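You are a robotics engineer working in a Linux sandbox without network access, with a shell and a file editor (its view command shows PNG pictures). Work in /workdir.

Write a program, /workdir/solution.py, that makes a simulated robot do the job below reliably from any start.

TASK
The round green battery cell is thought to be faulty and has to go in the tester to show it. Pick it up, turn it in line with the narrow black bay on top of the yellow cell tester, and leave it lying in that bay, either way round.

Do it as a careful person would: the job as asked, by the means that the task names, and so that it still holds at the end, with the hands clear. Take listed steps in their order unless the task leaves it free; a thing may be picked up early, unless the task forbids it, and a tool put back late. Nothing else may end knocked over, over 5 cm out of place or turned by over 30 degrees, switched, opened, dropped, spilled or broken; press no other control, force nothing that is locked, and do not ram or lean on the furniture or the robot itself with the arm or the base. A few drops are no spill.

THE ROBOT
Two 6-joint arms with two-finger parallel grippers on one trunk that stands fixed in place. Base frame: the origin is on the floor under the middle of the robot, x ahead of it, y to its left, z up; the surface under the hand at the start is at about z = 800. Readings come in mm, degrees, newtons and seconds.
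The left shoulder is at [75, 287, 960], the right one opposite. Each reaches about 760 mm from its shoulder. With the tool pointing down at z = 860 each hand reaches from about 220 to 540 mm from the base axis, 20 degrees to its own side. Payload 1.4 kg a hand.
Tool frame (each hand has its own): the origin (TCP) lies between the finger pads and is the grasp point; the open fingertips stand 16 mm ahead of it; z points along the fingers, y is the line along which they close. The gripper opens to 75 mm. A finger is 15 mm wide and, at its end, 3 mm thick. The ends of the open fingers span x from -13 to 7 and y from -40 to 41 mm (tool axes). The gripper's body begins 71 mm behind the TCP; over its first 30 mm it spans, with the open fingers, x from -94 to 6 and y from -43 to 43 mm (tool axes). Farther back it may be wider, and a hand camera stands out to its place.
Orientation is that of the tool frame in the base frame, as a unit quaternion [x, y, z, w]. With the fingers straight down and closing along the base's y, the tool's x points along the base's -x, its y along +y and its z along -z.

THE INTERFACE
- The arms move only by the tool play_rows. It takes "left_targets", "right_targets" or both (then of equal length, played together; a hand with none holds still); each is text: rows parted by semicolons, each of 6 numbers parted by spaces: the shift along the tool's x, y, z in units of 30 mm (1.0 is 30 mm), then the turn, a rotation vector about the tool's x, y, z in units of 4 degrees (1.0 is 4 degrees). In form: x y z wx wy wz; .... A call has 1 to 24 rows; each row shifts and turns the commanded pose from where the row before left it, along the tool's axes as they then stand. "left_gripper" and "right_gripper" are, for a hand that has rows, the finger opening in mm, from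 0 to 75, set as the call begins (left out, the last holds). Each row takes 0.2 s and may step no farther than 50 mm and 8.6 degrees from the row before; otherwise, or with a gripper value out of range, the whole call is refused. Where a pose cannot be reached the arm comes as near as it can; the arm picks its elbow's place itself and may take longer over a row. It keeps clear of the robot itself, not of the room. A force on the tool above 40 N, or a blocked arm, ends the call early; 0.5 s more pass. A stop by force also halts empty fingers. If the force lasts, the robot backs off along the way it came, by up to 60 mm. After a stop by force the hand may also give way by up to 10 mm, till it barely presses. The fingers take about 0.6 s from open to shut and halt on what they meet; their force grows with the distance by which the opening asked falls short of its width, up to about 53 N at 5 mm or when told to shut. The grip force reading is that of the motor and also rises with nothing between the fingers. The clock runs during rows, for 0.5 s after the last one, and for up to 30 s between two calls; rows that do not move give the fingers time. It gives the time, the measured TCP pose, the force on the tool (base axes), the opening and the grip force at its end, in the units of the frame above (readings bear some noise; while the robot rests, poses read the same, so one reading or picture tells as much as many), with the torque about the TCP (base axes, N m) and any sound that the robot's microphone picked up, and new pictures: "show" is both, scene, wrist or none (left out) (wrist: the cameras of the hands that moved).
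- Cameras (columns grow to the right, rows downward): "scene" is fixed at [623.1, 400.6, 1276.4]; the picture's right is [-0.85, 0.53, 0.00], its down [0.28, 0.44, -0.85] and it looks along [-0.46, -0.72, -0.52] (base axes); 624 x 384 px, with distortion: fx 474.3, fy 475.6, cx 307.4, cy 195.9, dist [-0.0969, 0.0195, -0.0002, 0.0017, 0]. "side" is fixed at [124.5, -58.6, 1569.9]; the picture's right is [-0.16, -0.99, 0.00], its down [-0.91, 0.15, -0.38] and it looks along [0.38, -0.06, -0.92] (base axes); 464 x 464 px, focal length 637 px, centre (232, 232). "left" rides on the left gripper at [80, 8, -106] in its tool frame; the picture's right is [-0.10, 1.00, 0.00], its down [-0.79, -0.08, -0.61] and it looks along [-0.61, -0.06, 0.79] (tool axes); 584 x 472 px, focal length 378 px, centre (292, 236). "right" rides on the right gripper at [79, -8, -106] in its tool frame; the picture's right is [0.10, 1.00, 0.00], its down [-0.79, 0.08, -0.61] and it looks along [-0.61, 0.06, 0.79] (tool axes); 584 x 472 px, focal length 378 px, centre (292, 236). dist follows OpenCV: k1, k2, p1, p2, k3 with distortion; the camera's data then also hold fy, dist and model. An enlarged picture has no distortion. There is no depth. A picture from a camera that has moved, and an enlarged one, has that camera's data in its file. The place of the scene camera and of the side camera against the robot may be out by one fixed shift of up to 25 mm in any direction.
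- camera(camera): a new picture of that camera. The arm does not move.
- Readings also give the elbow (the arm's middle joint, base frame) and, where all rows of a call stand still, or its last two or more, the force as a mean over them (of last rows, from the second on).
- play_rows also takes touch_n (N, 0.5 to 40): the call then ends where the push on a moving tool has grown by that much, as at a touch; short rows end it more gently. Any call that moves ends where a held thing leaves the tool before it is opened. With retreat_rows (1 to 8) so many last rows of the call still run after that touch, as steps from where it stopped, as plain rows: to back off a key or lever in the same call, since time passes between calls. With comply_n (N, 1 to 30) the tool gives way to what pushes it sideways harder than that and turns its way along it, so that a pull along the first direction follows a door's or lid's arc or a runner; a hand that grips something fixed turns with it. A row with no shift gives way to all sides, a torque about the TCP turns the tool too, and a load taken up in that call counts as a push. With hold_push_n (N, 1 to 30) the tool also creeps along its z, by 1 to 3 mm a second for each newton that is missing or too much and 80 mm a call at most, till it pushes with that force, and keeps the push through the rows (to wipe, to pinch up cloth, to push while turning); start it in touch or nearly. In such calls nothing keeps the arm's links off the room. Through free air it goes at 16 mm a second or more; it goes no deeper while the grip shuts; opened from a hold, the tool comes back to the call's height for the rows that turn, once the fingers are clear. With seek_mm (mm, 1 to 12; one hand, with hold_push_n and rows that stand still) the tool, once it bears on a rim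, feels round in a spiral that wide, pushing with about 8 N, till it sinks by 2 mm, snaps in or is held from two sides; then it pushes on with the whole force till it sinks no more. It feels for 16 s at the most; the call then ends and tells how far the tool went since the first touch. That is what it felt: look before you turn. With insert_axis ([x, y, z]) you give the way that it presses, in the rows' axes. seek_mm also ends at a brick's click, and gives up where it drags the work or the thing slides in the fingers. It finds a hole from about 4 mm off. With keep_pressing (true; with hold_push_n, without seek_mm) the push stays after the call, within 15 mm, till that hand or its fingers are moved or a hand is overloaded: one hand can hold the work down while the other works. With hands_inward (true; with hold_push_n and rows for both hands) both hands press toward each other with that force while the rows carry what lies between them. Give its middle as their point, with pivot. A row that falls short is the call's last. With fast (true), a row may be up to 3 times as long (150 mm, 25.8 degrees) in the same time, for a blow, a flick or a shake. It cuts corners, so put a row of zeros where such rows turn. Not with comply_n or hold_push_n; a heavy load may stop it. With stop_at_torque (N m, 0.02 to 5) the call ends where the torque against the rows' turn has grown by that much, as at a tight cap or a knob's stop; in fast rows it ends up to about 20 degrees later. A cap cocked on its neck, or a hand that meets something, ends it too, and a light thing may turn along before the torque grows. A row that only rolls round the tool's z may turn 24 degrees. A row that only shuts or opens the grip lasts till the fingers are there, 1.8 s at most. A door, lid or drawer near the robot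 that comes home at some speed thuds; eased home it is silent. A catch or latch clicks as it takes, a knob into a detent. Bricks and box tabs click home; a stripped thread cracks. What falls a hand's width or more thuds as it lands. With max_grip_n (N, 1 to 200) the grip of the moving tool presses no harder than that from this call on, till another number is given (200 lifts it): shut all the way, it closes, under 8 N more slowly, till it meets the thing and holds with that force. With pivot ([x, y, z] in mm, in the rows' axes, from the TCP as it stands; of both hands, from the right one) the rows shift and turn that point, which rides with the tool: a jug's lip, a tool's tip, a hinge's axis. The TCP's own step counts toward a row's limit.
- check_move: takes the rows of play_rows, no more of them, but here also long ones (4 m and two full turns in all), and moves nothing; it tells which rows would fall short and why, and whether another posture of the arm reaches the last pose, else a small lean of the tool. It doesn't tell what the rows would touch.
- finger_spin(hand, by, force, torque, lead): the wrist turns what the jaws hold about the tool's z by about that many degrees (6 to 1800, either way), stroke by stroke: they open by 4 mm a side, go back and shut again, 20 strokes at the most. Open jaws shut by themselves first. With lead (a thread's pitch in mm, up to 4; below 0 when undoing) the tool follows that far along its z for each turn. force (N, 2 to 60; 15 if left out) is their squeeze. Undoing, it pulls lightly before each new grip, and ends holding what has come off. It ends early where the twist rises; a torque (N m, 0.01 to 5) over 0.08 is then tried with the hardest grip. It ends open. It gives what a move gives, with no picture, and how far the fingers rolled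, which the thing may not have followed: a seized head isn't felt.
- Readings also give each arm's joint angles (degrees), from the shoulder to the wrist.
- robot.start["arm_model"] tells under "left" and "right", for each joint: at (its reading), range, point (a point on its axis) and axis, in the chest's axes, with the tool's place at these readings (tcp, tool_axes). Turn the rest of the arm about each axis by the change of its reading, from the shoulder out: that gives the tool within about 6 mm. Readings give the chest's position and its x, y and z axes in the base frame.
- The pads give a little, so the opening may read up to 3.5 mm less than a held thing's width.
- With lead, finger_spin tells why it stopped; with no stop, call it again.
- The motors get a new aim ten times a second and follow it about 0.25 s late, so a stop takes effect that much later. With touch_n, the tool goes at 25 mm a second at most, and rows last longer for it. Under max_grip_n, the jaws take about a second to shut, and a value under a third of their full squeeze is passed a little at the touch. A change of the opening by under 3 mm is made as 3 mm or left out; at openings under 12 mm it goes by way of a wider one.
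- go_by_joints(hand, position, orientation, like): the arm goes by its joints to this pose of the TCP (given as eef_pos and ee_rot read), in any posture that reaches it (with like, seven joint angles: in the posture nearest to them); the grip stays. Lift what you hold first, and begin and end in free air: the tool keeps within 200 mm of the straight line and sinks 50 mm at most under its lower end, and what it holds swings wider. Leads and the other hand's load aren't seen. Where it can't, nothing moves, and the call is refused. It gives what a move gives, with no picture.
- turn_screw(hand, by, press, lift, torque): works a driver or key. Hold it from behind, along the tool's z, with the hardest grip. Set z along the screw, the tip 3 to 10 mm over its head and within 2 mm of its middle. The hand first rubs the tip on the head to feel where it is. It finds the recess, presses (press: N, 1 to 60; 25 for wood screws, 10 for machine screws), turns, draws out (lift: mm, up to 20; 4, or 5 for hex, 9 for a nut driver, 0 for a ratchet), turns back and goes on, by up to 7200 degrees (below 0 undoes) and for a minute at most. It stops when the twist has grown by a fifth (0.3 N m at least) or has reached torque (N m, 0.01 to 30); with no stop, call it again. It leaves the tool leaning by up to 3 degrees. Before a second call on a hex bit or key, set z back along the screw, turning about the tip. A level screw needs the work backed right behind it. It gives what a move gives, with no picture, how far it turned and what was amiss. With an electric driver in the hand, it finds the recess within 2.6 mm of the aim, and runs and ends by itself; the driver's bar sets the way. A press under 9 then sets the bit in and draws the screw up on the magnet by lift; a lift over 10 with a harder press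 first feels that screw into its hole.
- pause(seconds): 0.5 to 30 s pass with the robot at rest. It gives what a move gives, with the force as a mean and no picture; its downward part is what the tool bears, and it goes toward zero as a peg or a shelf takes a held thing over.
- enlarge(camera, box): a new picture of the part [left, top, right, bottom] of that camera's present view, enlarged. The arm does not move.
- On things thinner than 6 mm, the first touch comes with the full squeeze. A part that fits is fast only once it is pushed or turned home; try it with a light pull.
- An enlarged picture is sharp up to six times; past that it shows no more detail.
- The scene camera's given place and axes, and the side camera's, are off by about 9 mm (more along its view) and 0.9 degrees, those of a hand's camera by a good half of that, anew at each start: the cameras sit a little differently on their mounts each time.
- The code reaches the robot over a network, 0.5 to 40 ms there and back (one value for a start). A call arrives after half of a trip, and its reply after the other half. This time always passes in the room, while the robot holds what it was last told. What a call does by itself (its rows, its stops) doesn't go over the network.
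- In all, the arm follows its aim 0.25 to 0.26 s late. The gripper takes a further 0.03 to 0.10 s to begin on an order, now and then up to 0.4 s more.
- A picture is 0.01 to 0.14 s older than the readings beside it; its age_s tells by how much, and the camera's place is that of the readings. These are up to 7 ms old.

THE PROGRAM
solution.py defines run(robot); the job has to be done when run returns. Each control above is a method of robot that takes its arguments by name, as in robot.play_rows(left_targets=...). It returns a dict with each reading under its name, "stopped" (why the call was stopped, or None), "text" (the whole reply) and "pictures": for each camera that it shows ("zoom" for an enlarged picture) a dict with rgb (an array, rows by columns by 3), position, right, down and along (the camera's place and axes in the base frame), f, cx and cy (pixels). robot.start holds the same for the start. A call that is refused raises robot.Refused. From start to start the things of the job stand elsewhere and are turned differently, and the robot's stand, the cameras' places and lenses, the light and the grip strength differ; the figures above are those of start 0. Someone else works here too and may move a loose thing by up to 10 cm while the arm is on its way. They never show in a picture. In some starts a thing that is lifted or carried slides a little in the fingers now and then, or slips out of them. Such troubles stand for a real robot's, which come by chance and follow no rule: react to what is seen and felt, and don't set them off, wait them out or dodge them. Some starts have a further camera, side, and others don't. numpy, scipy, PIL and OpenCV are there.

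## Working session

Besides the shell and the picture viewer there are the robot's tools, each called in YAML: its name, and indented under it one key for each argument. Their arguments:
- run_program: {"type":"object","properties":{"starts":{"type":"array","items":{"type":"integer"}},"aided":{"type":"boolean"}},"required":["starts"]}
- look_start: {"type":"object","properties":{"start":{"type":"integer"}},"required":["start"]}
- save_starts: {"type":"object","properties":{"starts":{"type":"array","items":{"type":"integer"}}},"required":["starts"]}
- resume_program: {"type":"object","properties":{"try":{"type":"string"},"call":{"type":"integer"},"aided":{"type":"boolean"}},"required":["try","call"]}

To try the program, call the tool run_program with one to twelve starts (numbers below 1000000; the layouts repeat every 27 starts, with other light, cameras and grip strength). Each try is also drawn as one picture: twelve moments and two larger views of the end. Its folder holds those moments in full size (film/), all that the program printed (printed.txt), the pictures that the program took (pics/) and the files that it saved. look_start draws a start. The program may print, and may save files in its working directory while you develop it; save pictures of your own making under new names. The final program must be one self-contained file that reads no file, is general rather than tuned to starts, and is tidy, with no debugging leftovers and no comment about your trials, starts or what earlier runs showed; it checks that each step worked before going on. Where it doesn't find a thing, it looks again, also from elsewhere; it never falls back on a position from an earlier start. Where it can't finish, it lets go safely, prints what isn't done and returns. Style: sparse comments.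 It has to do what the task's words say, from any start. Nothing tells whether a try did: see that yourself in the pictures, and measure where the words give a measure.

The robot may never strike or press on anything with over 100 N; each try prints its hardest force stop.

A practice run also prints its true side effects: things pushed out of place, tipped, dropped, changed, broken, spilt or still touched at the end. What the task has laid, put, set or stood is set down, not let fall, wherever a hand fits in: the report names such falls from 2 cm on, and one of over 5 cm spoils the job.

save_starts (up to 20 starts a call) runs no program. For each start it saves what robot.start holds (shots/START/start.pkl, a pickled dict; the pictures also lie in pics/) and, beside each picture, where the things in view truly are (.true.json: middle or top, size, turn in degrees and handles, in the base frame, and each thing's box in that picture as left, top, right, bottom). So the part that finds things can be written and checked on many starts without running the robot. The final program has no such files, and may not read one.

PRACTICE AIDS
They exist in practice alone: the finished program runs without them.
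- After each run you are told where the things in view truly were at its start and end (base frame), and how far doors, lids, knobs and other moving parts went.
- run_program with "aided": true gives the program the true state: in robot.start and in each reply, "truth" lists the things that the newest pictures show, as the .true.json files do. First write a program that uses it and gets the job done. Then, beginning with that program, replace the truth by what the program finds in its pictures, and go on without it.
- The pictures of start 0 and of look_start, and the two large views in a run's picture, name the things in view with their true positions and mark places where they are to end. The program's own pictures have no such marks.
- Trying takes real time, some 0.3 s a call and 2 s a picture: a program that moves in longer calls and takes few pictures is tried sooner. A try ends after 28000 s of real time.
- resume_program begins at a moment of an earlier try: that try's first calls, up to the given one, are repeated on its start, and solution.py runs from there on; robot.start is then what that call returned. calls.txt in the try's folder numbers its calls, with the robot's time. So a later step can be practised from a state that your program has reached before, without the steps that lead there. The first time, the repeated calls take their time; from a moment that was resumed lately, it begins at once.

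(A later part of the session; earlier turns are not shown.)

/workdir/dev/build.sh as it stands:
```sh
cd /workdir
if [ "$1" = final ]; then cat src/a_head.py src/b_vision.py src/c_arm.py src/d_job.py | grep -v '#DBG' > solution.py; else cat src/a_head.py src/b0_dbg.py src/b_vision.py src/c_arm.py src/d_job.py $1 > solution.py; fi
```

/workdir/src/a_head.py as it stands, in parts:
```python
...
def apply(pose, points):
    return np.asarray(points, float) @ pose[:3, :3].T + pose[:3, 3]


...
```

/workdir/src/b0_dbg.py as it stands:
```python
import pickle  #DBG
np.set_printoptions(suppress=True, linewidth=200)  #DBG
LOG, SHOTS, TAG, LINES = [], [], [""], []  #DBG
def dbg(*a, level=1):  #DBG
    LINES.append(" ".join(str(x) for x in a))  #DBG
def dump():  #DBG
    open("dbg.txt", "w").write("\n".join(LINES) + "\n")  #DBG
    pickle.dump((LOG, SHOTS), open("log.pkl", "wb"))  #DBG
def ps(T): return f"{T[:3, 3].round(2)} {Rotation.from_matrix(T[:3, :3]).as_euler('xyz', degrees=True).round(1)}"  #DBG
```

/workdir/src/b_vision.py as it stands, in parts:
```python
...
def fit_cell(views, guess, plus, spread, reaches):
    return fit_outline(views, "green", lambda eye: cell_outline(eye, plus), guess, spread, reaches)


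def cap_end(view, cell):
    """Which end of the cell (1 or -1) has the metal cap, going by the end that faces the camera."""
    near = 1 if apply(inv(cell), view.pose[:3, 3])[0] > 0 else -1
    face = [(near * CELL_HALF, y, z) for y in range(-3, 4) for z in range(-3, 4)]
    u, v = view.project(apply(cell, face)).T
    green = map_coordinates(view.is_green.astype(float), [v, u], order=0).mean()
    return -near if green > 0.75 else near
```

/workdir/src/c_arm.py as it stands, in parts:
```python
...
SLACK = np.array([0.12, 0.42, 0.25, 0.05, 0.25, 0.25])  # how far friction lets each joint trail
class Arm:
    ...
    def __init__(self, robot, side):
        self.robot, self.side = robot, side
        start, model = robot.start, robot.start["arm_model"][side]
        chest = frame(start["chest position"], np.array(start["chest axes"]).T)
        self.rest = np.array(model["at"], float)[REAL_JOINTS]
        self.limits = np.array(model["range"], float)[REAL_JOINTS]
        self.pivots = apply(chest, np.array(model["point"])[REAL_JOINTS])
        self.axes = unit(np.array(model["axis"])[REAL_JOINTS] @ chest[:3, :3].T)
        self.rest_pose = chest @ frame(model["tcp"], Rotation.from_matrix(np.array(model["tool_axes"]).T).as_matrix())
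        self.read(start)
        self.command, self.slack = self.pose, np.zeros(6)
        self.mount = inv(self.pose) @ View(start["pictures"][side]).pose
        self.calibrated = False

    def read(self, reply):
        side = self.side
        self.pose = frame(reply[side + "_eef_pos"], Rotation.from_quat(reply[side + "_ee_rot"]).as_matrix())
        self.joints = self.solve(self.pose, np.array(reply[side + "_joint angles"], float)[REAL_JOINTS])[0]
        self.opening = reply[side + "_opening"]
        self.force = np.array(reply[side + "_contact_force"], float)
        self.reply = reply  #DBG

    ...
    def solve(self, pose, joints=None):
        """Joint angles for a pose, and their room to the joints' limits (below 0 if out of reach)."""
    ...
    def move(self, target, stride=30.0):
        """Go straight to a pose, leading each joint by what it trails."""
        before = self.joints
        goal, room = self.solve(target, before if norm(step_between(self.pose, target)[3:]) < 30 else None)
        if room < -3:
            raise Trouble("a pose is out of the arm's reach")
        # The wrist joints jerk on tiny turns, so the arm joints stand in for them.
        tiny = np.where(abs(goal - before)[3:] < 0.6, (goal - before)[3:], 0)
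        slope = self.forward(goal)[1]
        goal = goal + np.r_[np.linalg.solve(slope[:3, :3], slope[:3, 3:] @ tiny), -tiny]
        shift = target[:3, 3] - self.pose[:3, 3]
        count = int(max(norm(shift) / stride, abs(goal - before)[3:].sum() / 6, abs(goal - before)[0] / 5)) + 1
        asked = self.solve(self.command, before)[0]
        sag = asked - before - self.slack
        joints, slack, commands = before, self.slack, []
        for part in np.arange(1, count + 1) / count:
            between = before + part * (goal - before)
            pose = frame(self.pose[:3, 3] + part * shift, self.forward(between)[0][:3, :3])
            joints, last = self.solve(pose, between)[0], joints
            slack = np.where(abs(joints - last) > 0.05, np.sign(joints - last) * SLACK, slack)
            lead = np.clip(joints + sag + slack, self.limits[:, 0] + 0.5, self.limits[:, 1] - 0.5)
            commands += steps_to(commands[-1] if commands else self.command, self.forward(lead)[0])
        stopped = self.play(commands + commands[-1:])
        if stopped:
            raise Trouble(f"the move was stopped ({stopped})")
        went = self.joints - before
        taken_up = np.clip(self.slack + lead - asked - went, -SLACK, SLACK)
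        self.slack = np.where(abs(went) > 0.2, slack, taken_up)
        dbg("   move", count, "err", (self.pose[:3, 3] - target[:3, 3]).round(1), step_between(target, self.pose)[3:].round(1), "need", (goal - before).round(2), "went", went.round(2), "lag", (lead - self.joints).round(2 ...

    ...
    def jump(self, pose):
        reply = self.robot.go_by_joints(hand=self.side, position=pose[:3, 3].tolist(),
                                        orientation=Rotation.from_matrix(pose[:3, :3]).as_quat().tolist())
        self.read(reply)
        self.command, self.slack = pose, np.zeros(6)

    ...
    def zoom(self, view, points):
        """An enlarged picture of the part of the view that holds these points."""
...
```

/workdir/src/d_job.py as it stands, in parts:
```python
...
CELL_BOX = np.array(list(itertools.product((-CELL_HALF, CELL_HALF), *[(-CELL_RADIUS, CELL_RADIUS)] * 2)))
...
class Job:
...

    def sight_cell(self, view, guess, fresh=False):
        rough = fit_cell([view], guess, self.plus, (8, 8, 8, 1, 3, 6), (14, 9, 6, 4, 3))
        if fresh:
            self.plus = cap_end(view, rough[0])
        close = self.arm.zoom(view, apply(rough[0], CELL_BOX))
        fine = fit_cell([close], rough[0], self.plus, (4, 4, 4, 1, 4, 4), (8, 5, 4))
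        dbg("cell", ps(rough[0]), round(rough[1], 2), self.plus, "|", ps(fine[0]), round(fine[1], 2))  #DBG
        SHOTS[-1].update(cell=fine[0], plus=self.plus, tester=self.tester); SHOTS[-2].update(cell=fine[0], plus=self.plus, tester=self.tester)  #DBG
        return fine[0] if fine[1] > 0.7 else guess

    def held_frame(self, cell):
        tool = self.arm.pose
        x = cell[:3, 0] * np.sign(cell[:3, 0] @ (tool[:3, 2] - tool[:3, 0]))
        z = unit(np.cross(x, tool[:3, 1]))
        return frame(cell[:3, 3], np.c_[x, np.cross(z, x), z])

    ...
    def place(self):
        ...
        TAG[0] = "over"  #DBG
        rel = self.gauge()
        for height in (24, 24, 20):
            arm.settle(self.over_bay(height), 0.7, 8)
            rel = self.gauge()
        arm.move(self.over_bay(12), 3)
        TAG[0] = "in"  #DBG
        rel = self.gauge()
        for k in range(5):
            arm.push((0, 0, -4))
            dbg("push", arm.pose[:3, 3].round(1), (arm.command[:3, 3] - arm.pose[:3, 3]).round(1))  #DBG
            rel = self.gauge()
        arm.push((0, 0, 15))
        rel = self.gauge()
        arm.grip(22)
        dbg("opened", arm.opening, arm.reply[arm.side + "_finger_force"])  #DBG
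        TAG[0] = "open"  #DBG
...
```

View /workdir/dev/m1.png

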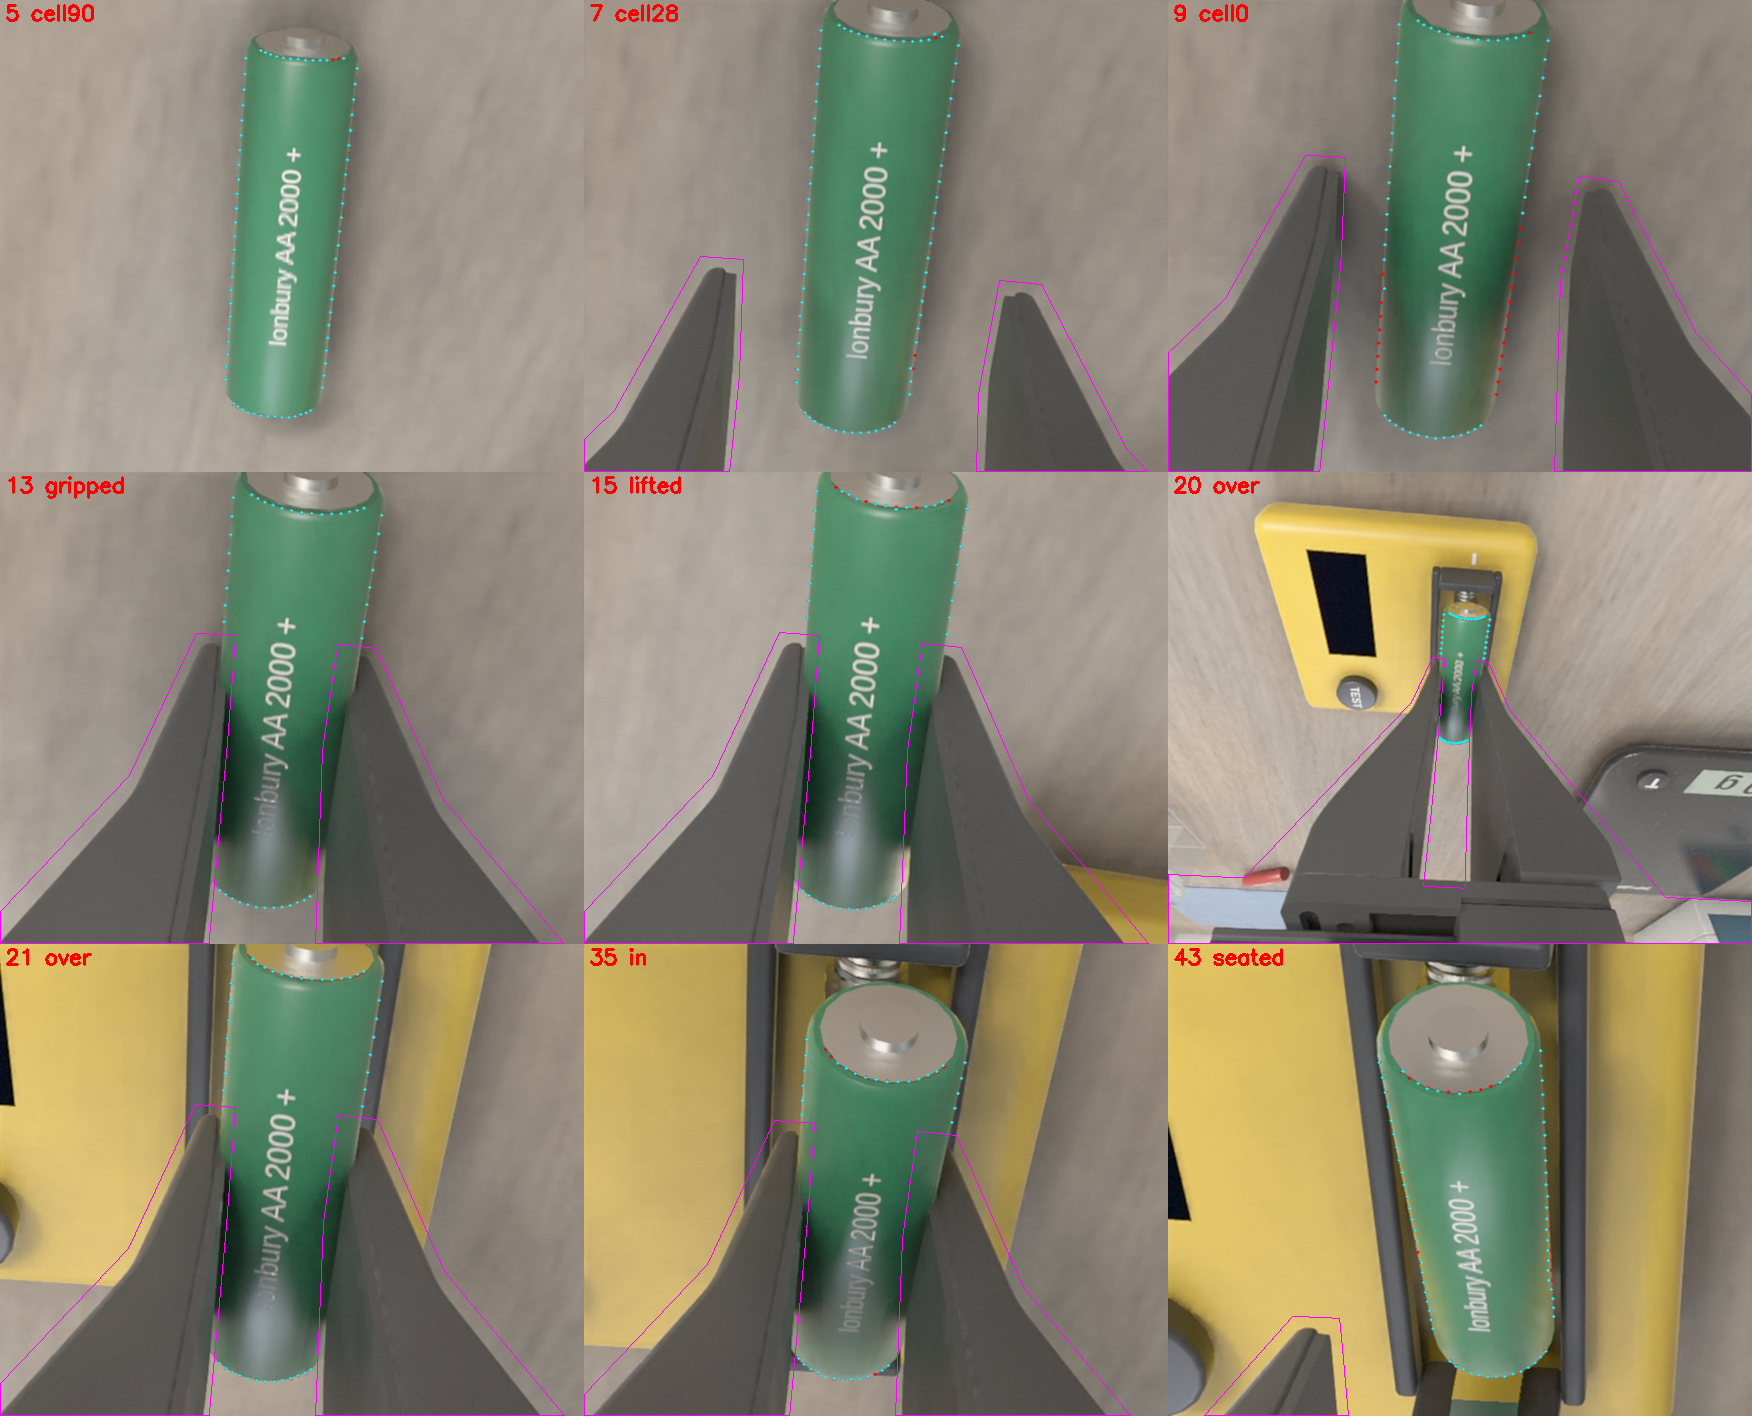

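```bash
cd /workdir; python3 - <<'EOF'
p='src/b_vision.py'; s=open(p).read()
s=s[:s.index('def cap_end(')]
open(p,'w').write(s)

p='src/c_arm.py'; s=open(p).read()
s=s.replace("self.command, self.slack = self.pose, np.zeros(6)","self.expect(self.pose)").replace("self.command, self.slack = pose, np.zeros(6)","self.expect(pose)")
s=s.replace('''    def read(self, reply):''','''    def expect(self, command):
        self.command, self.slack, self.sag = command, np.zeros(6), np.zeros(6)

    def read(self, reply):''')
s=s.replace('''        asked = self.solve(self.command, before)[0]
        sag = asked - before - self.slack
''','')
s=s.replace("joints + sag + slack","joints + self.sag + slack")
s=s.replace('''        taken_up = np.clip(self.slack + lead - asked - went, -SLACK, SLACK)
        self.slack = np.where(abs(went) > 0.2, slack, taken_up)
''','''        lag = lead - self.joints
        self.slack = np.where(abs(went) > 0.2, slack, np.clip(lag - self.sag, -SLACK, SLACK))
        self.sag = np.clip(lag - self.slack, -1.5, 1.5)
''')
open(p,'w').write(s)

p='src/d_job.py'; s=open(p).read()
old=s[s.index('    def sight_cell('):s.index('    def held_frame(')]
new='''    def sight_cell(self, view, guess, fresh=False):
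        ends = (-1, 1) if fresh else (self.plus,)
        rough = [fit_cell([view], guess, plus, (8, 8, 8, 1, 3, 6), (14, 9, 6, 4, 3))[0] for plus in ends]
        close = self.arm.zoom(view, np.vstack([apply(pose, CELL_BOX) for pose in rough]))
        fine = [fit_cell([close], pose, plus, (4, 4, 4, 1, 4, 4), (8, 5, 3.5)) + (plus,) for pose, plus in zip(rough, ends)]
        pose, share, count, self.plus = max(fine, key=lambda fit: fit[1])
        dbg("cell", ps(rough[ends.index(self.plus)]), "|", ps(pose), [round(f[1], 2) for f in fine], count, self.plus)  #DBG
        SHOTS[-1].update(cell=pose, plus=self.plus, tester=self.tester); SHOTS[-2].update(cell=pose, plus=self.plus, tester=self.tester)  #DBG
        return pose if share > 0.55 else guess

'''
s=s.replace(old,new)
s=s.replace("for k in range(5):","for k in range(4):")
open(p,'w').write(s)
EOF
sh dev/build.sh
```

```text
(no output)
```

run_program:
  starts: [16]
  aided: true

```text
start 16: the program ran to its end; ended at 65 s after 91 calls; force stops 0; side effects: none; picture: runs/014_start16/film.png
truly, at the start (base frame, mm): rechargeable cell middle [300.0, -123.0, 807.0], turned -174.0 degrees; tester bay top [399.0, -16.0, 822.0], turned 0.0 degrees; rechargeable cell middle [280.0, -250.0, 807.0], turned -90.0 degrees; tester spring contact middle [375.0, -16.0, 829.0], slid to -0.0 (shut 0.0, open 4.0); cell tester middle [400.0, -40.0, 817.0], turned 0.0 degrees; load test button middle [427.0, -60.0, 825.0], slid to -0.0 (shut 0.0, open 3.0); parts scale tare button middle [489.0, 105.0, 819.0], slid to -0.0 (shut 0.0, open 2.0); direction pad middle [527.0, -248.0, 806.0], turned -90.0 degrees; compartment divider middle [539.0, -293.0, 821.0], turned -90.0 degrees; flex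 film bag middle [559.0, -318.0, 841.0], its own corners [[534.0, -281.0, 842.0], [538.0, -358.0, 837.0], [577.0, -348.0, 842.0], [586.0, -284.0, 841.0]], 100% lying open; direction pad middle [544.0, -274.0, 806.0], turned -65.0 degrees; flex film bag middle [566.0, -327.0, 840.0], its own corners [[531.0, -276.0, 841.0], [534.0, -373.0, 835.0], [598.0, -376.0, 841.0], [601.0, -283.0, 837.0]], 100% lying open; organiser lid middle [587.0, -353.0, 849.0], turned to -0.0 degrees (shut 0.0, open 185.0); battery cover middle [584.0, -301.0, 805.0], turned -91.0 degrees; parts organiser middle [587.0, -347.0, 821.0], turned -90.0 degrees; battery pack middle [602.0, -290.0, 805.0], turned -89.0 degrees
truly, at the end (base frame, mm): rechargeable cell middle [401.0, -16.0, 832.0], turned 180.0 degrees; tester bay top [400.0, -16.0, 822.0], turned 0.0 degrees; tester spring contact middle [373.0, -16.0, 829.0], slid to 1.4 (shut 0.0, open 4.0); cell tester middle [400.0, -40.0, 817.0], turned 0.0 degrees; load test button middle [427.0, -60.0, 825.0], slid to -0.0 (shut 0.0, open 3.0); parts scale tare button middle [489.0, 105.0, 819.0], slid to -0.0 (shut 0.0, open 2.0); rechargeable cell middle [280.0, -250.0, 807.0], turned -90.0 degrees; parts scale middle [575.0, 160.0, 809.0], turned -90.0 degrees; direction pad middle [527.0, -248.0, 806.0], turned -90.0 degrees; direction pad middle [544.0, -274.0, 806.0], turned -65.0 degrees; compartment divider middle [539.0, -293.0, 821.0], turned -90.0 degrees; parts dish middle [560.0, 360.0, 821.0], turned -90.0 degrees; flex film bag middle [559.0, -318.0, 841.0], its own corners [[534.0, -281.0, 842.0], [538.0, -358.0, 837.0], [577.0, -348.0, 842.0], [586.0, -284.0, 841.0]], 100% lying open; battery cover middle [584.0,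 -301.0, 805.0], turned -91.0 degrees; battery pack middle [602.0, -290.0, 805.0], turned -89.0 degrees; flex film bag middle [566.0, -327.0, 840.0], its own corners [[531.0, -276.0, 841.0], [534.0, -373.0, 835.0], [598.0, -376.0, 841.0], [601.0, -283.0, 837.0]], 100% lying open
truly, parts that move: tester spring contact slides from 0 (shut) to 4 (open) mm: -0 at the start, -0 to 1.4 on the way, 1.4 at the end; load test button slides from 0 (shut) to 3 (open) mm: -0 at the start, -0 to -0 on the way, -0 at the end; parts scale tare button slides from 0 (shut) to 2 (open) mm: -0 at the start, -0 to -0 on the way, -0 at the end; organiser lid turns from 0 (shut) to 185 (open) degrees: -0 at the start, -0 to -0 on the way, -0 at the end
```

```bash
cd /workdir; grep -v '^tester' runs/014_start16/dbg.txt | cut -c1-180 | sed 's/need.*lag/lag/'
```

```text
every row is in reach
plan right 0 1 0 17.406292353670594 tester [398.03 -44.2  822.  ] [0. 0. 0.] cell [ 298.83 -124.81  807.1 ] [0.  0.  5.3]
   move 12 err [-0.4 -1.  -1.1] [-0.4 -0.  -0.2] lag [ 0.27  1.02 -1.51  0.97  0.5
fingers [ 3.29 -1.34 -6.54  0.1  -0.12 -0.19] 0.78
   move 2 err [-0.4 -0.6  0.4] [0.6 0.1 0. ] lag [-0.08  0.83 -1.06  0.41 -0.4   0.  ] F [-4.8
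   move 2 err [1.2 0.8 1.8] [-0.2 -0.2 -0. ] lag [-0.06  0.62 -0.23  0.1  -0.35  0
   move 6 err [ 0.3  1.1 -0.3] [-0.   0.6  0.2] lag [-0.05 -0.85  0.92 -0.51  0.39
cell [ 298.51 -120.99  806.37] [-0.  -1.7  6.2] | [ 297.89 -121.06  808.07] [-0.   0.1  6.3] [np.float64(0.93), np.float64(0.74)] 71 -1
   move 5 err [-0.3 -1.6  0.8] [ 0.  -0.2  0.6] lag [ 0.24  0.49  0.48 -0.35  0.1 
   move 1 err [-1.2 -1.  -2.4] [0.2 0.4 0.3] lag [ 0.32  0.06 -0.12 -0.35  0.19 -0.07] F [-2.9
   move 1 err [0.2 1.1 0. ] [-0.1 -0.5  0.1] lag [ 0.1  -0.65 -0.24 -0.04  0.09 -0.09] F [ 1.3
cell [ 298.32 -120.21  806.96] [-0.  -0.6  6.6] | [ 298.05 -120.24  807.55] [-0.   0.3  6.6] [np.float64(0.95)] 72 -1
miss [ -0.1   0.3 -28.6  -0.1  -0.5   0.4]
   move 2 err [0.2 0.1 3.1] [ 0.  -0.2  0.6] lag [ 0.13  0.7   0.37 -0.45  0.1  -0.24] F [0.1 
   move 1 err [-1.4 -0.5 -0.9] [0.3 0.4 0.5] lag [ 0.06  0.72 -0.44 -0.29  0.1  -0.21] F [-1.7
   move 1 err [1.  0.1 0.2] [0.2 0.1 0.6] lag [-0.03 -0.27 -0.17 -0.42  0.08 -0.18] F [-0.7  0
   move 1 err [-0.2  0.5 -0.3] [0.2 0.1 0.4] lag [ 0.03 -0.27  0.26 -0.25  0.08 -0.14] F [ 0.6
cell [ 298.43 -120.6   806.46] [-0.  -0.2  6.6] | [ 297.74 -120.73  807.42] [-0.   0.5  6.5] [np.float64(0.71)] 54 -1
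miss [-0.3  1.   0.2  0.2  0.1  0.3]
gripped 12.6 55.0 [ 0.  -0.2 -0.4]
cell [ 297.58 -120.27  807.84] [-0.2  0.6  5.7] | [ 297.43 -120.2   808.05] [-0.2  0.8  6. ] [np.float64(1.0)] 38 -1
held [-1.07  0.03 10.75] [ 180.    -0.5 -179.9]
   move 4 err [ 0.8 -0.5 -3.7] [0.1 0.  0. ] lag [ 0.13 -0.74 -0.53  0.44 -0.02 -0.05] F [-0.4
   move 1 err [-0.5 -0.3  0.5] [ 0.2  0.1 -0.1] lag [ 0.12 -0.78 -0.39  0.12 -0.06 -0.12] F [ 
cell [ 295.78 -120.77  854.77] [-0.4  0.9  6. ] | [ 296.18 -120.66  854.16] [-0.4  0.4  6. ] [np.float64(0.92)] 36 -1
held [-0.33 -0.02 10.14] [ 180.    -0.1 -179.9] 12.6
   move 8 err [ 1.2 -0.3  4.6] [-0.2 -0.8 -0.2] lag [ 0.13  0.97 -0.85  0.47 -0.61
   move 1 err [ 0.1  0.1 -0.9] [ 0.1  0.1 -0.2] lag [ 0.22  0.45 -0.19 -0.04 -0.35  0.44] F [-
cell [399.57 -15.43 853.07] [0.7 0.4 1.1] | [399.1  -15.55 853.69] [0.7 0.7 0.9] [np.float64(0.97)] 38 -1
REL [ 2.02 -1.5  30.66] [-0.  -0.3 -0. ] held [-0.67  0.01 10.6 ] [-180.     0.2 -179.8] open 12.6 F [-8.5 -6.1 -1.7]
   move 1 err [-0.2  0.7  0.1] [ 0.  -0.3 -0.1] lag [ 0.15  0.73 -0.16  0.3  -0.35  0.18] F [0
   move 1 err [-0.2 -0.3 -1.1] [ 0.1 -0.2 -0.1] lag [-0.1   0.63 -0.25  0.38 -0.38  0.27] F [0
   move 1 err [-0.7 -0.8  0.6] [ 0.1 -0.   0. ] lag [-0.02 -0.22  0.   -0.11 -0.24  0.22] F [ 
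   move 1 err [0.4 0.9 0.5] [-0.1 -0.2 -0.1] lag [-0.07  0.67 -0.36  0.03 -0.19  0.26] F [-5.1
   move 1 err [ 0.4  0.2 -0.5] [-0.1 -0.1  0.2] lag [-0.05  0.65  0.06  0.21 -0.12  0.03] F [0
cell [397.69 -13.74 846.28] [0.8 1.  0.9] | [397.54 -13.81 846.39] [0.8 0.9 0.7] [np.float64(0.97)] 38 -1
REL [-0.76  1.48 23.41] [ 0.  -0.1 -0.1] held [-0.76  0.03 10.7 ] [-180.     0.3 -179.9] open 12.6 F [0.9 0.3 0.3]
   move 1 err [-0.8  0.5 -1. ] [ 0.1 -0.1  0.2] lag [-0.24 -0.21 -0.09  0.32 -0.22 -0.01] F [ 
   move 1 err [-0.3 -0.8 -0.7] [ 0.2 -0.   0.4] lag [-0.18 -0.39  0.04  0.07 -0.24 -0.07] F [ 
   move 1 err [-0.3 -0.3 -0.6] [ 0.1 -0.   0.3] lag [ 0.04 -0.42 -0.56  0.1  -0.15  0.02] F [-
   move 1 err [-0.   0.1  0.1] [ 0.1 -0.1  0.3] lag [ 0.01 -0.46 -0.46  0.01 -0.22 -0.02] F [-
cell [398.65 -15.21 846.81] [0.7 0.9 0.6] | [398.39 -15.24 847.04] [0.7 0.8 0.5] [np.float64(0.92)] 36 -1
REL [-0.38  0.38 23.56] [ 0.  -0.1 -0.1] held [-0.8   0.02 10.75] [-180.     0.3 -179.9] open 12.6 F [-2.2 -0.7 -1.2]
   move 1 err [2.2 1.3 3.2] [-0.4 -0.4  0.2] lag [-0.14  0.8  -0.51  0.36 -0.14 -0.01] F [ 1.7
   move 1 err [ 0.  -0.5 -0.3] [0.2 0.2 0.3] lag [-0.13  0.71  0.09  0.23 -0.27 -0.03] F [0.4 0.5 0.9]
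cell [399.2  -16.12 842.7 ] [0.5 1.  0.5] | [398.81 -16.17 843.07] [0.5 1.1 0.4] [np.float64(0.95)] 37 -1
REL [ 0.15 -0.29 20.08] [-0.2  0.1 -0.2] held [-0.87  0.04 10.81] [-180.     0.3 -179.9] open 12.6 F [0.4 0.5 0.9]
   move 3 err [0.2 0.4 3. ] [0.1 0.1 0.2] lag [-0.11  0.55  1.02 -0.69 -0.18 -0.05] F [1.4 0.9
cell [399.24 -15.5  837.61] [0.6 1.3 0.6] | [399.13 -15.53 837.85] [0.6 1.7 0.5] [np.float64(0.92)] 35 -1
REL [ 0.5  -0.29 14.8 ] [-0.1  0.7 -0.1] held [-1.2   0.05 10.93] [-180.    -0.3  180. ] open 12.6 F [1.4 0.9 2. ]
push [397.9 -15.4 846.6] [ -2.   -2.4 -10. ]
cell [398.96 -15.23 835.44] [0.6 1.4 0.6] | [398.86 -15.23 835.64] [0.6 1.7 0.6] [np.float64(0.97)] 37 -1
REL [ 0.49 -0.32 12.58] [-0.1  0.8 -0.1] held [-1.2   0.05 10.94] [-180.    -0.4  180. ] open 12.6 F [1.2 1.4 3.4]
push [398.4 -15.6 845.8] [ -2.5  -2.2 -13.2]
cell [399.45 -15.4  834.65] [0.6 1.3 0.6] | [399.36 -15.45 834.83] [0.6 1.6 0.5] [np.float64(0.95)] 36 -1
REL [ 0.49 -0.34 11.92] [-0.1  0.7 -0.1] held [-1.21  0.04 10.95] [ 180.    -0.4 -180. ] open 12.6 F [0.6 1.8 3.3]
push [397.9 -15.7 843.3] [ -2.   -2.1 -14.7]
cell [398.96 -15.52 832.25] [0.6 1.3 0.5] | [398.86 -15.54 832.35] [0.6 1.7 0.5] [np.float64(0.95)] 36 -1
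REL [ 0.48 -0.37  9.81] [-0.   0.6 -0.1] held [-1.2   0.04 10.93] [-180.    -0.4  180. ] open 12.6 F [2.7 1.4 5.5]
push [397.8 -15.5 843.1] [ -1.9  -2.3 -18.5]
cell [398.93 -15.3  832.09] [0.7 1.1 0.6] | [398.79 -15.32 832.12] [0.7 1.6 0.6] [np.float64(0.95)] 36 -1
REL [ 0.51 -0.38  9.78] [-0.   0.5 -0.1] held [-1.23  0.04 10.96] [ 180.    -0.4 -180. ] open 12.6 F [1.9 2.2 8.2]
cell [399.   -16.34 832.76] [0.6 1.5 0.5] | [398.81 -16.34 832.97] [0.6 1.8 0.5] [np.float64(0.95)] 36 -1
REL [ 0.45 -0.38  9.86] [-0.   0.7 -0.1] held [-1.18  0.04 10.91] [-180.    -0.4  180. ] open 12.6 F [-4.1 -2.9 -0.5]
opened 22.7 0.1
cell [400.15 -15.4  831.69] [0.7 0.2 0.8] | [399.4  -15.55 832.68] [0.7 1.2 0.7] [np.float64(0.67)] 51 -1
REL [ 0.8  -0.27  9.4 ] [-0.   0.2  0.2] held [-1.63  0.1  11.6 ] [-180.    -0.1  179.8] open 22.7 F [1.6 2.2 0.2]
   move 4 err [-1.6 -1.7 -9.7] [0.3 0.7 0. ] lag [-0.02 -0.83 -0.84  0.55 -0.05  0.05] F [ 1.7
   move 2 err [0.8 0.4 2.7] [-0.2 -0.1 -0. ] lag [ 0.   -0.74 -0.34  0.2  -0.06  0.01] F [ 2.7
   move 1 err [-0.9 -1.1 -0.2] [0.2 0.2 0. ] lag [-0.01  0.35 -0.35  0.32 -0.23 -0.02] F [-0.5 -0.1 
   move 1 err [-0.1  0.2  0. ] [ 0. -0.  0.] lag [-0.04  0.34 -0.33  0.31 -0.23 -0.05] F [-2.7 -2.5 -0.4]
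cell [398.93 -15.22 831.42] [0.6 0.1 0.6] | [398.42 -15.32 832.27] [0.6 1.1 0.5] [np.float64(0.89)] 68 -1
SEAT [ 0.85 -0.36  9.15] [ 0.   0.2 -0.2]
   move 2 err [1.8 1.4 3.8] [-0.5 -0.5 -0.4] lag [ 0.06  0.4   0.02  0.05 -0.11  0
cell [398.44 -14.91 831.15] [0.8 0.4 1. ] | [398.35 -14.86 831.45] [0.8 0.6 1. ] [np.float64(0.89)] 68 -1
SEAT [ 1.21 -0.49  8.31] [-0.  -0.5  0.2]
   move 3 err [-1.8 -1.4 -1. ] [0.2 0.6 0.2] lag [-0.16 -0.53  0.34 -0.38 -0.15 -0.24] F [ 3.1
cell [399.78 -15.3  832.03] [1.1 0.  0.2] | [398.87 -15.75 833.45] [1.1 1.3 0.3] [np.float64(0.97)] 74 -1
SEAT [ 0.56 -0.24  9.51] [ 0.   0.5 -0.3]
   move 2 err [ 0.2  0.2 -3. ] [-0.   0.2  0. ] lag [ 0.1  -0.9  -0.21 -0.03 -0.06  0.3 ] F [-
cell [399.01 -13.81 831.16] [0.6 0.3 0.7] | [398.29 -13.94 832.3 ] [0.6 1.2 0.5] [np.float64(0.88)] 67 -1
SEAT [ 0.98 -0.36  9.07] [ 0.   0.2 -0.1]
```

```bash
cd /workdir && cat dev/build.sh && cat src/a_head.py && cat src/b0_dbg.py
```

```text
cd /workdir
if [ "$1" = final ]; then cat src/a_head.py src/b_vision.py src/c_arm.py src/d_job.py | grep -v '#DBG' > solution.py; else cat src/a_head.py src/b0_dbg.py src/b_vision.py src/c_arm.py src/d_job.py $1 > solution.py; fi
"""Pick up the green cell and lay it in the bay of the yellow tester.

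Lengths are in mm, angles in degrees, poses are 4x4 matrices. The arms' readings are
too coarse for the bay, so the last millimetres are steered by the hand's camera.
"""
import itertools

import cv2
import numpy as np
from numpy.linalg import inv, norm
from scipy.ndimage import gaussian_filter1d, map_coordinates
from scipy.spatial.transform import Rotation

TABLE = 800.0
HANDS = ("left", "right")

# Tester frame: origin in the middle of the yellow top, x along the bay.
# Parts are (low corner, high corner, edge radius).
TESTER_HEIGHT = 22.0
BODY = ((-45, -47.5, -22), (45, 47.5, 0), 6.3)
BLACK_PARTS = [
    ((-35.87, -29.8, 0.14), (7.79, -10.17, 0.15), 0.0),  # display
    ((-34.05, 12.09, 0), (30.04, 15.07, 4.94), 1.45),  # rails
    ((-34.05, 33.13, 0), (30.04, 36.11, 4.94), 1.45),
    ((-34.05, 15.0, 0), (-30.9, 33.2, 12), 1.45),  # end walls
    ((27.0, 15.0, 0), (30.04, 33.2, 12), 1.45),
]
FITTINGS = [
    ((-32, 19, 0), (-22, 29, 14.4), 0.0),  # spring contact
    ((24.5, 19, 0), (27, 29, 12), 0.0),  # fixed contact
    ((19, -28, 0), (35, -12, 5), 0.0),  # button
]
BAY = np.array([0.0, 24.1, 0.0])

# Cell frame: origin in the middle, x along the axis.
CELL_RADIUS = 7.1
CELL_HALF = 25.0
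NUB = 1.3
CAP_RADIUS = 6.3

# Outline of a finger in the tool frame; y counts outward from its inner face.
FINGER = np.array([[6.7, 17.0, -34.7], [6.5, 7.6, -11.95], [6.5, 2.96, 14.6],
                   [6.4, 0.07, 14.96], [-5.96, 0.03, 14.83], [-30.5, 0.7, -14.35]])
FINGER_ROOT = np.array([[7, 33, -71], [7, 3, -71], [-78, 3, -71]])


class Trouble(Exception):
    """A step did not work."""


# Geometry

def frame(position=(0, 0, 0), rotation=np.eye(3)):
    pose = np.eye(4)
    pose[:3, :3], pose[:3, 3] = rotation, position
    return pose


def turn(x=0.0, y=0.0, z=0.0):
    return Rotation.from_rotvec([x, y, z], degrees=True).as_matrix()


def turn_vector(rotation):
    return Rotation.from_matrix(rotation).as_rotvec(degrees=True)


def apply(pose, points):
    return np.asarray(points, float) @ pose[:3, :3].T + pose[:3, 3]


def unit(vectors):
    return vectors / (norm(vectors, axis=-1, keepdims=True) + 1e-12)


def nudged(pose, step):
    return pose @ frame(step[:3], turn(*step[3:]))


def step_between(a, b):
    change = inv(a) @ b
    return np.r_[change[:3, 3], turn_vector(change[:3, :3])]


def shifted(pose, shift):
    return frame(pose[:3, 3] + shift, pose[:3, :3])


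def raised(pose, height):
    return shifted(pose, (0, 0, height))


def wrap(angle):
    return (angle + 180) % 360 - 180


def bearing(vector):
    return np.degrees(np.arctan2(vector[1], vector[0]))


def apart(a, b):
    return norm(a[:2, 3] - b[:2, 3])


import pickle  #DBG
np.set_printoptions(suppress=True, linewidth=200)  #DBG
LOG, SHOTS, TAG, LINES = [], [], [""], []  #DBG
def dbg(*a, level=1):  #DBG
    LINES.append(" ".join(str(x) for x in a))  #DBG
def dump():  #DBG
    open("dbg.txt", "w").write("\n".join(LINES) + "\n")  #DBG
    pickle.dump((LOG, SHOTS), open("log.pkl", "wb"))  #DBG
def ps(T): return f"{T[:3, 3].round(2)} {Rotation.from_matrix(T[:3, :3]).as_euler('xyz', degrees=True).round(1)}"  #DBG
```

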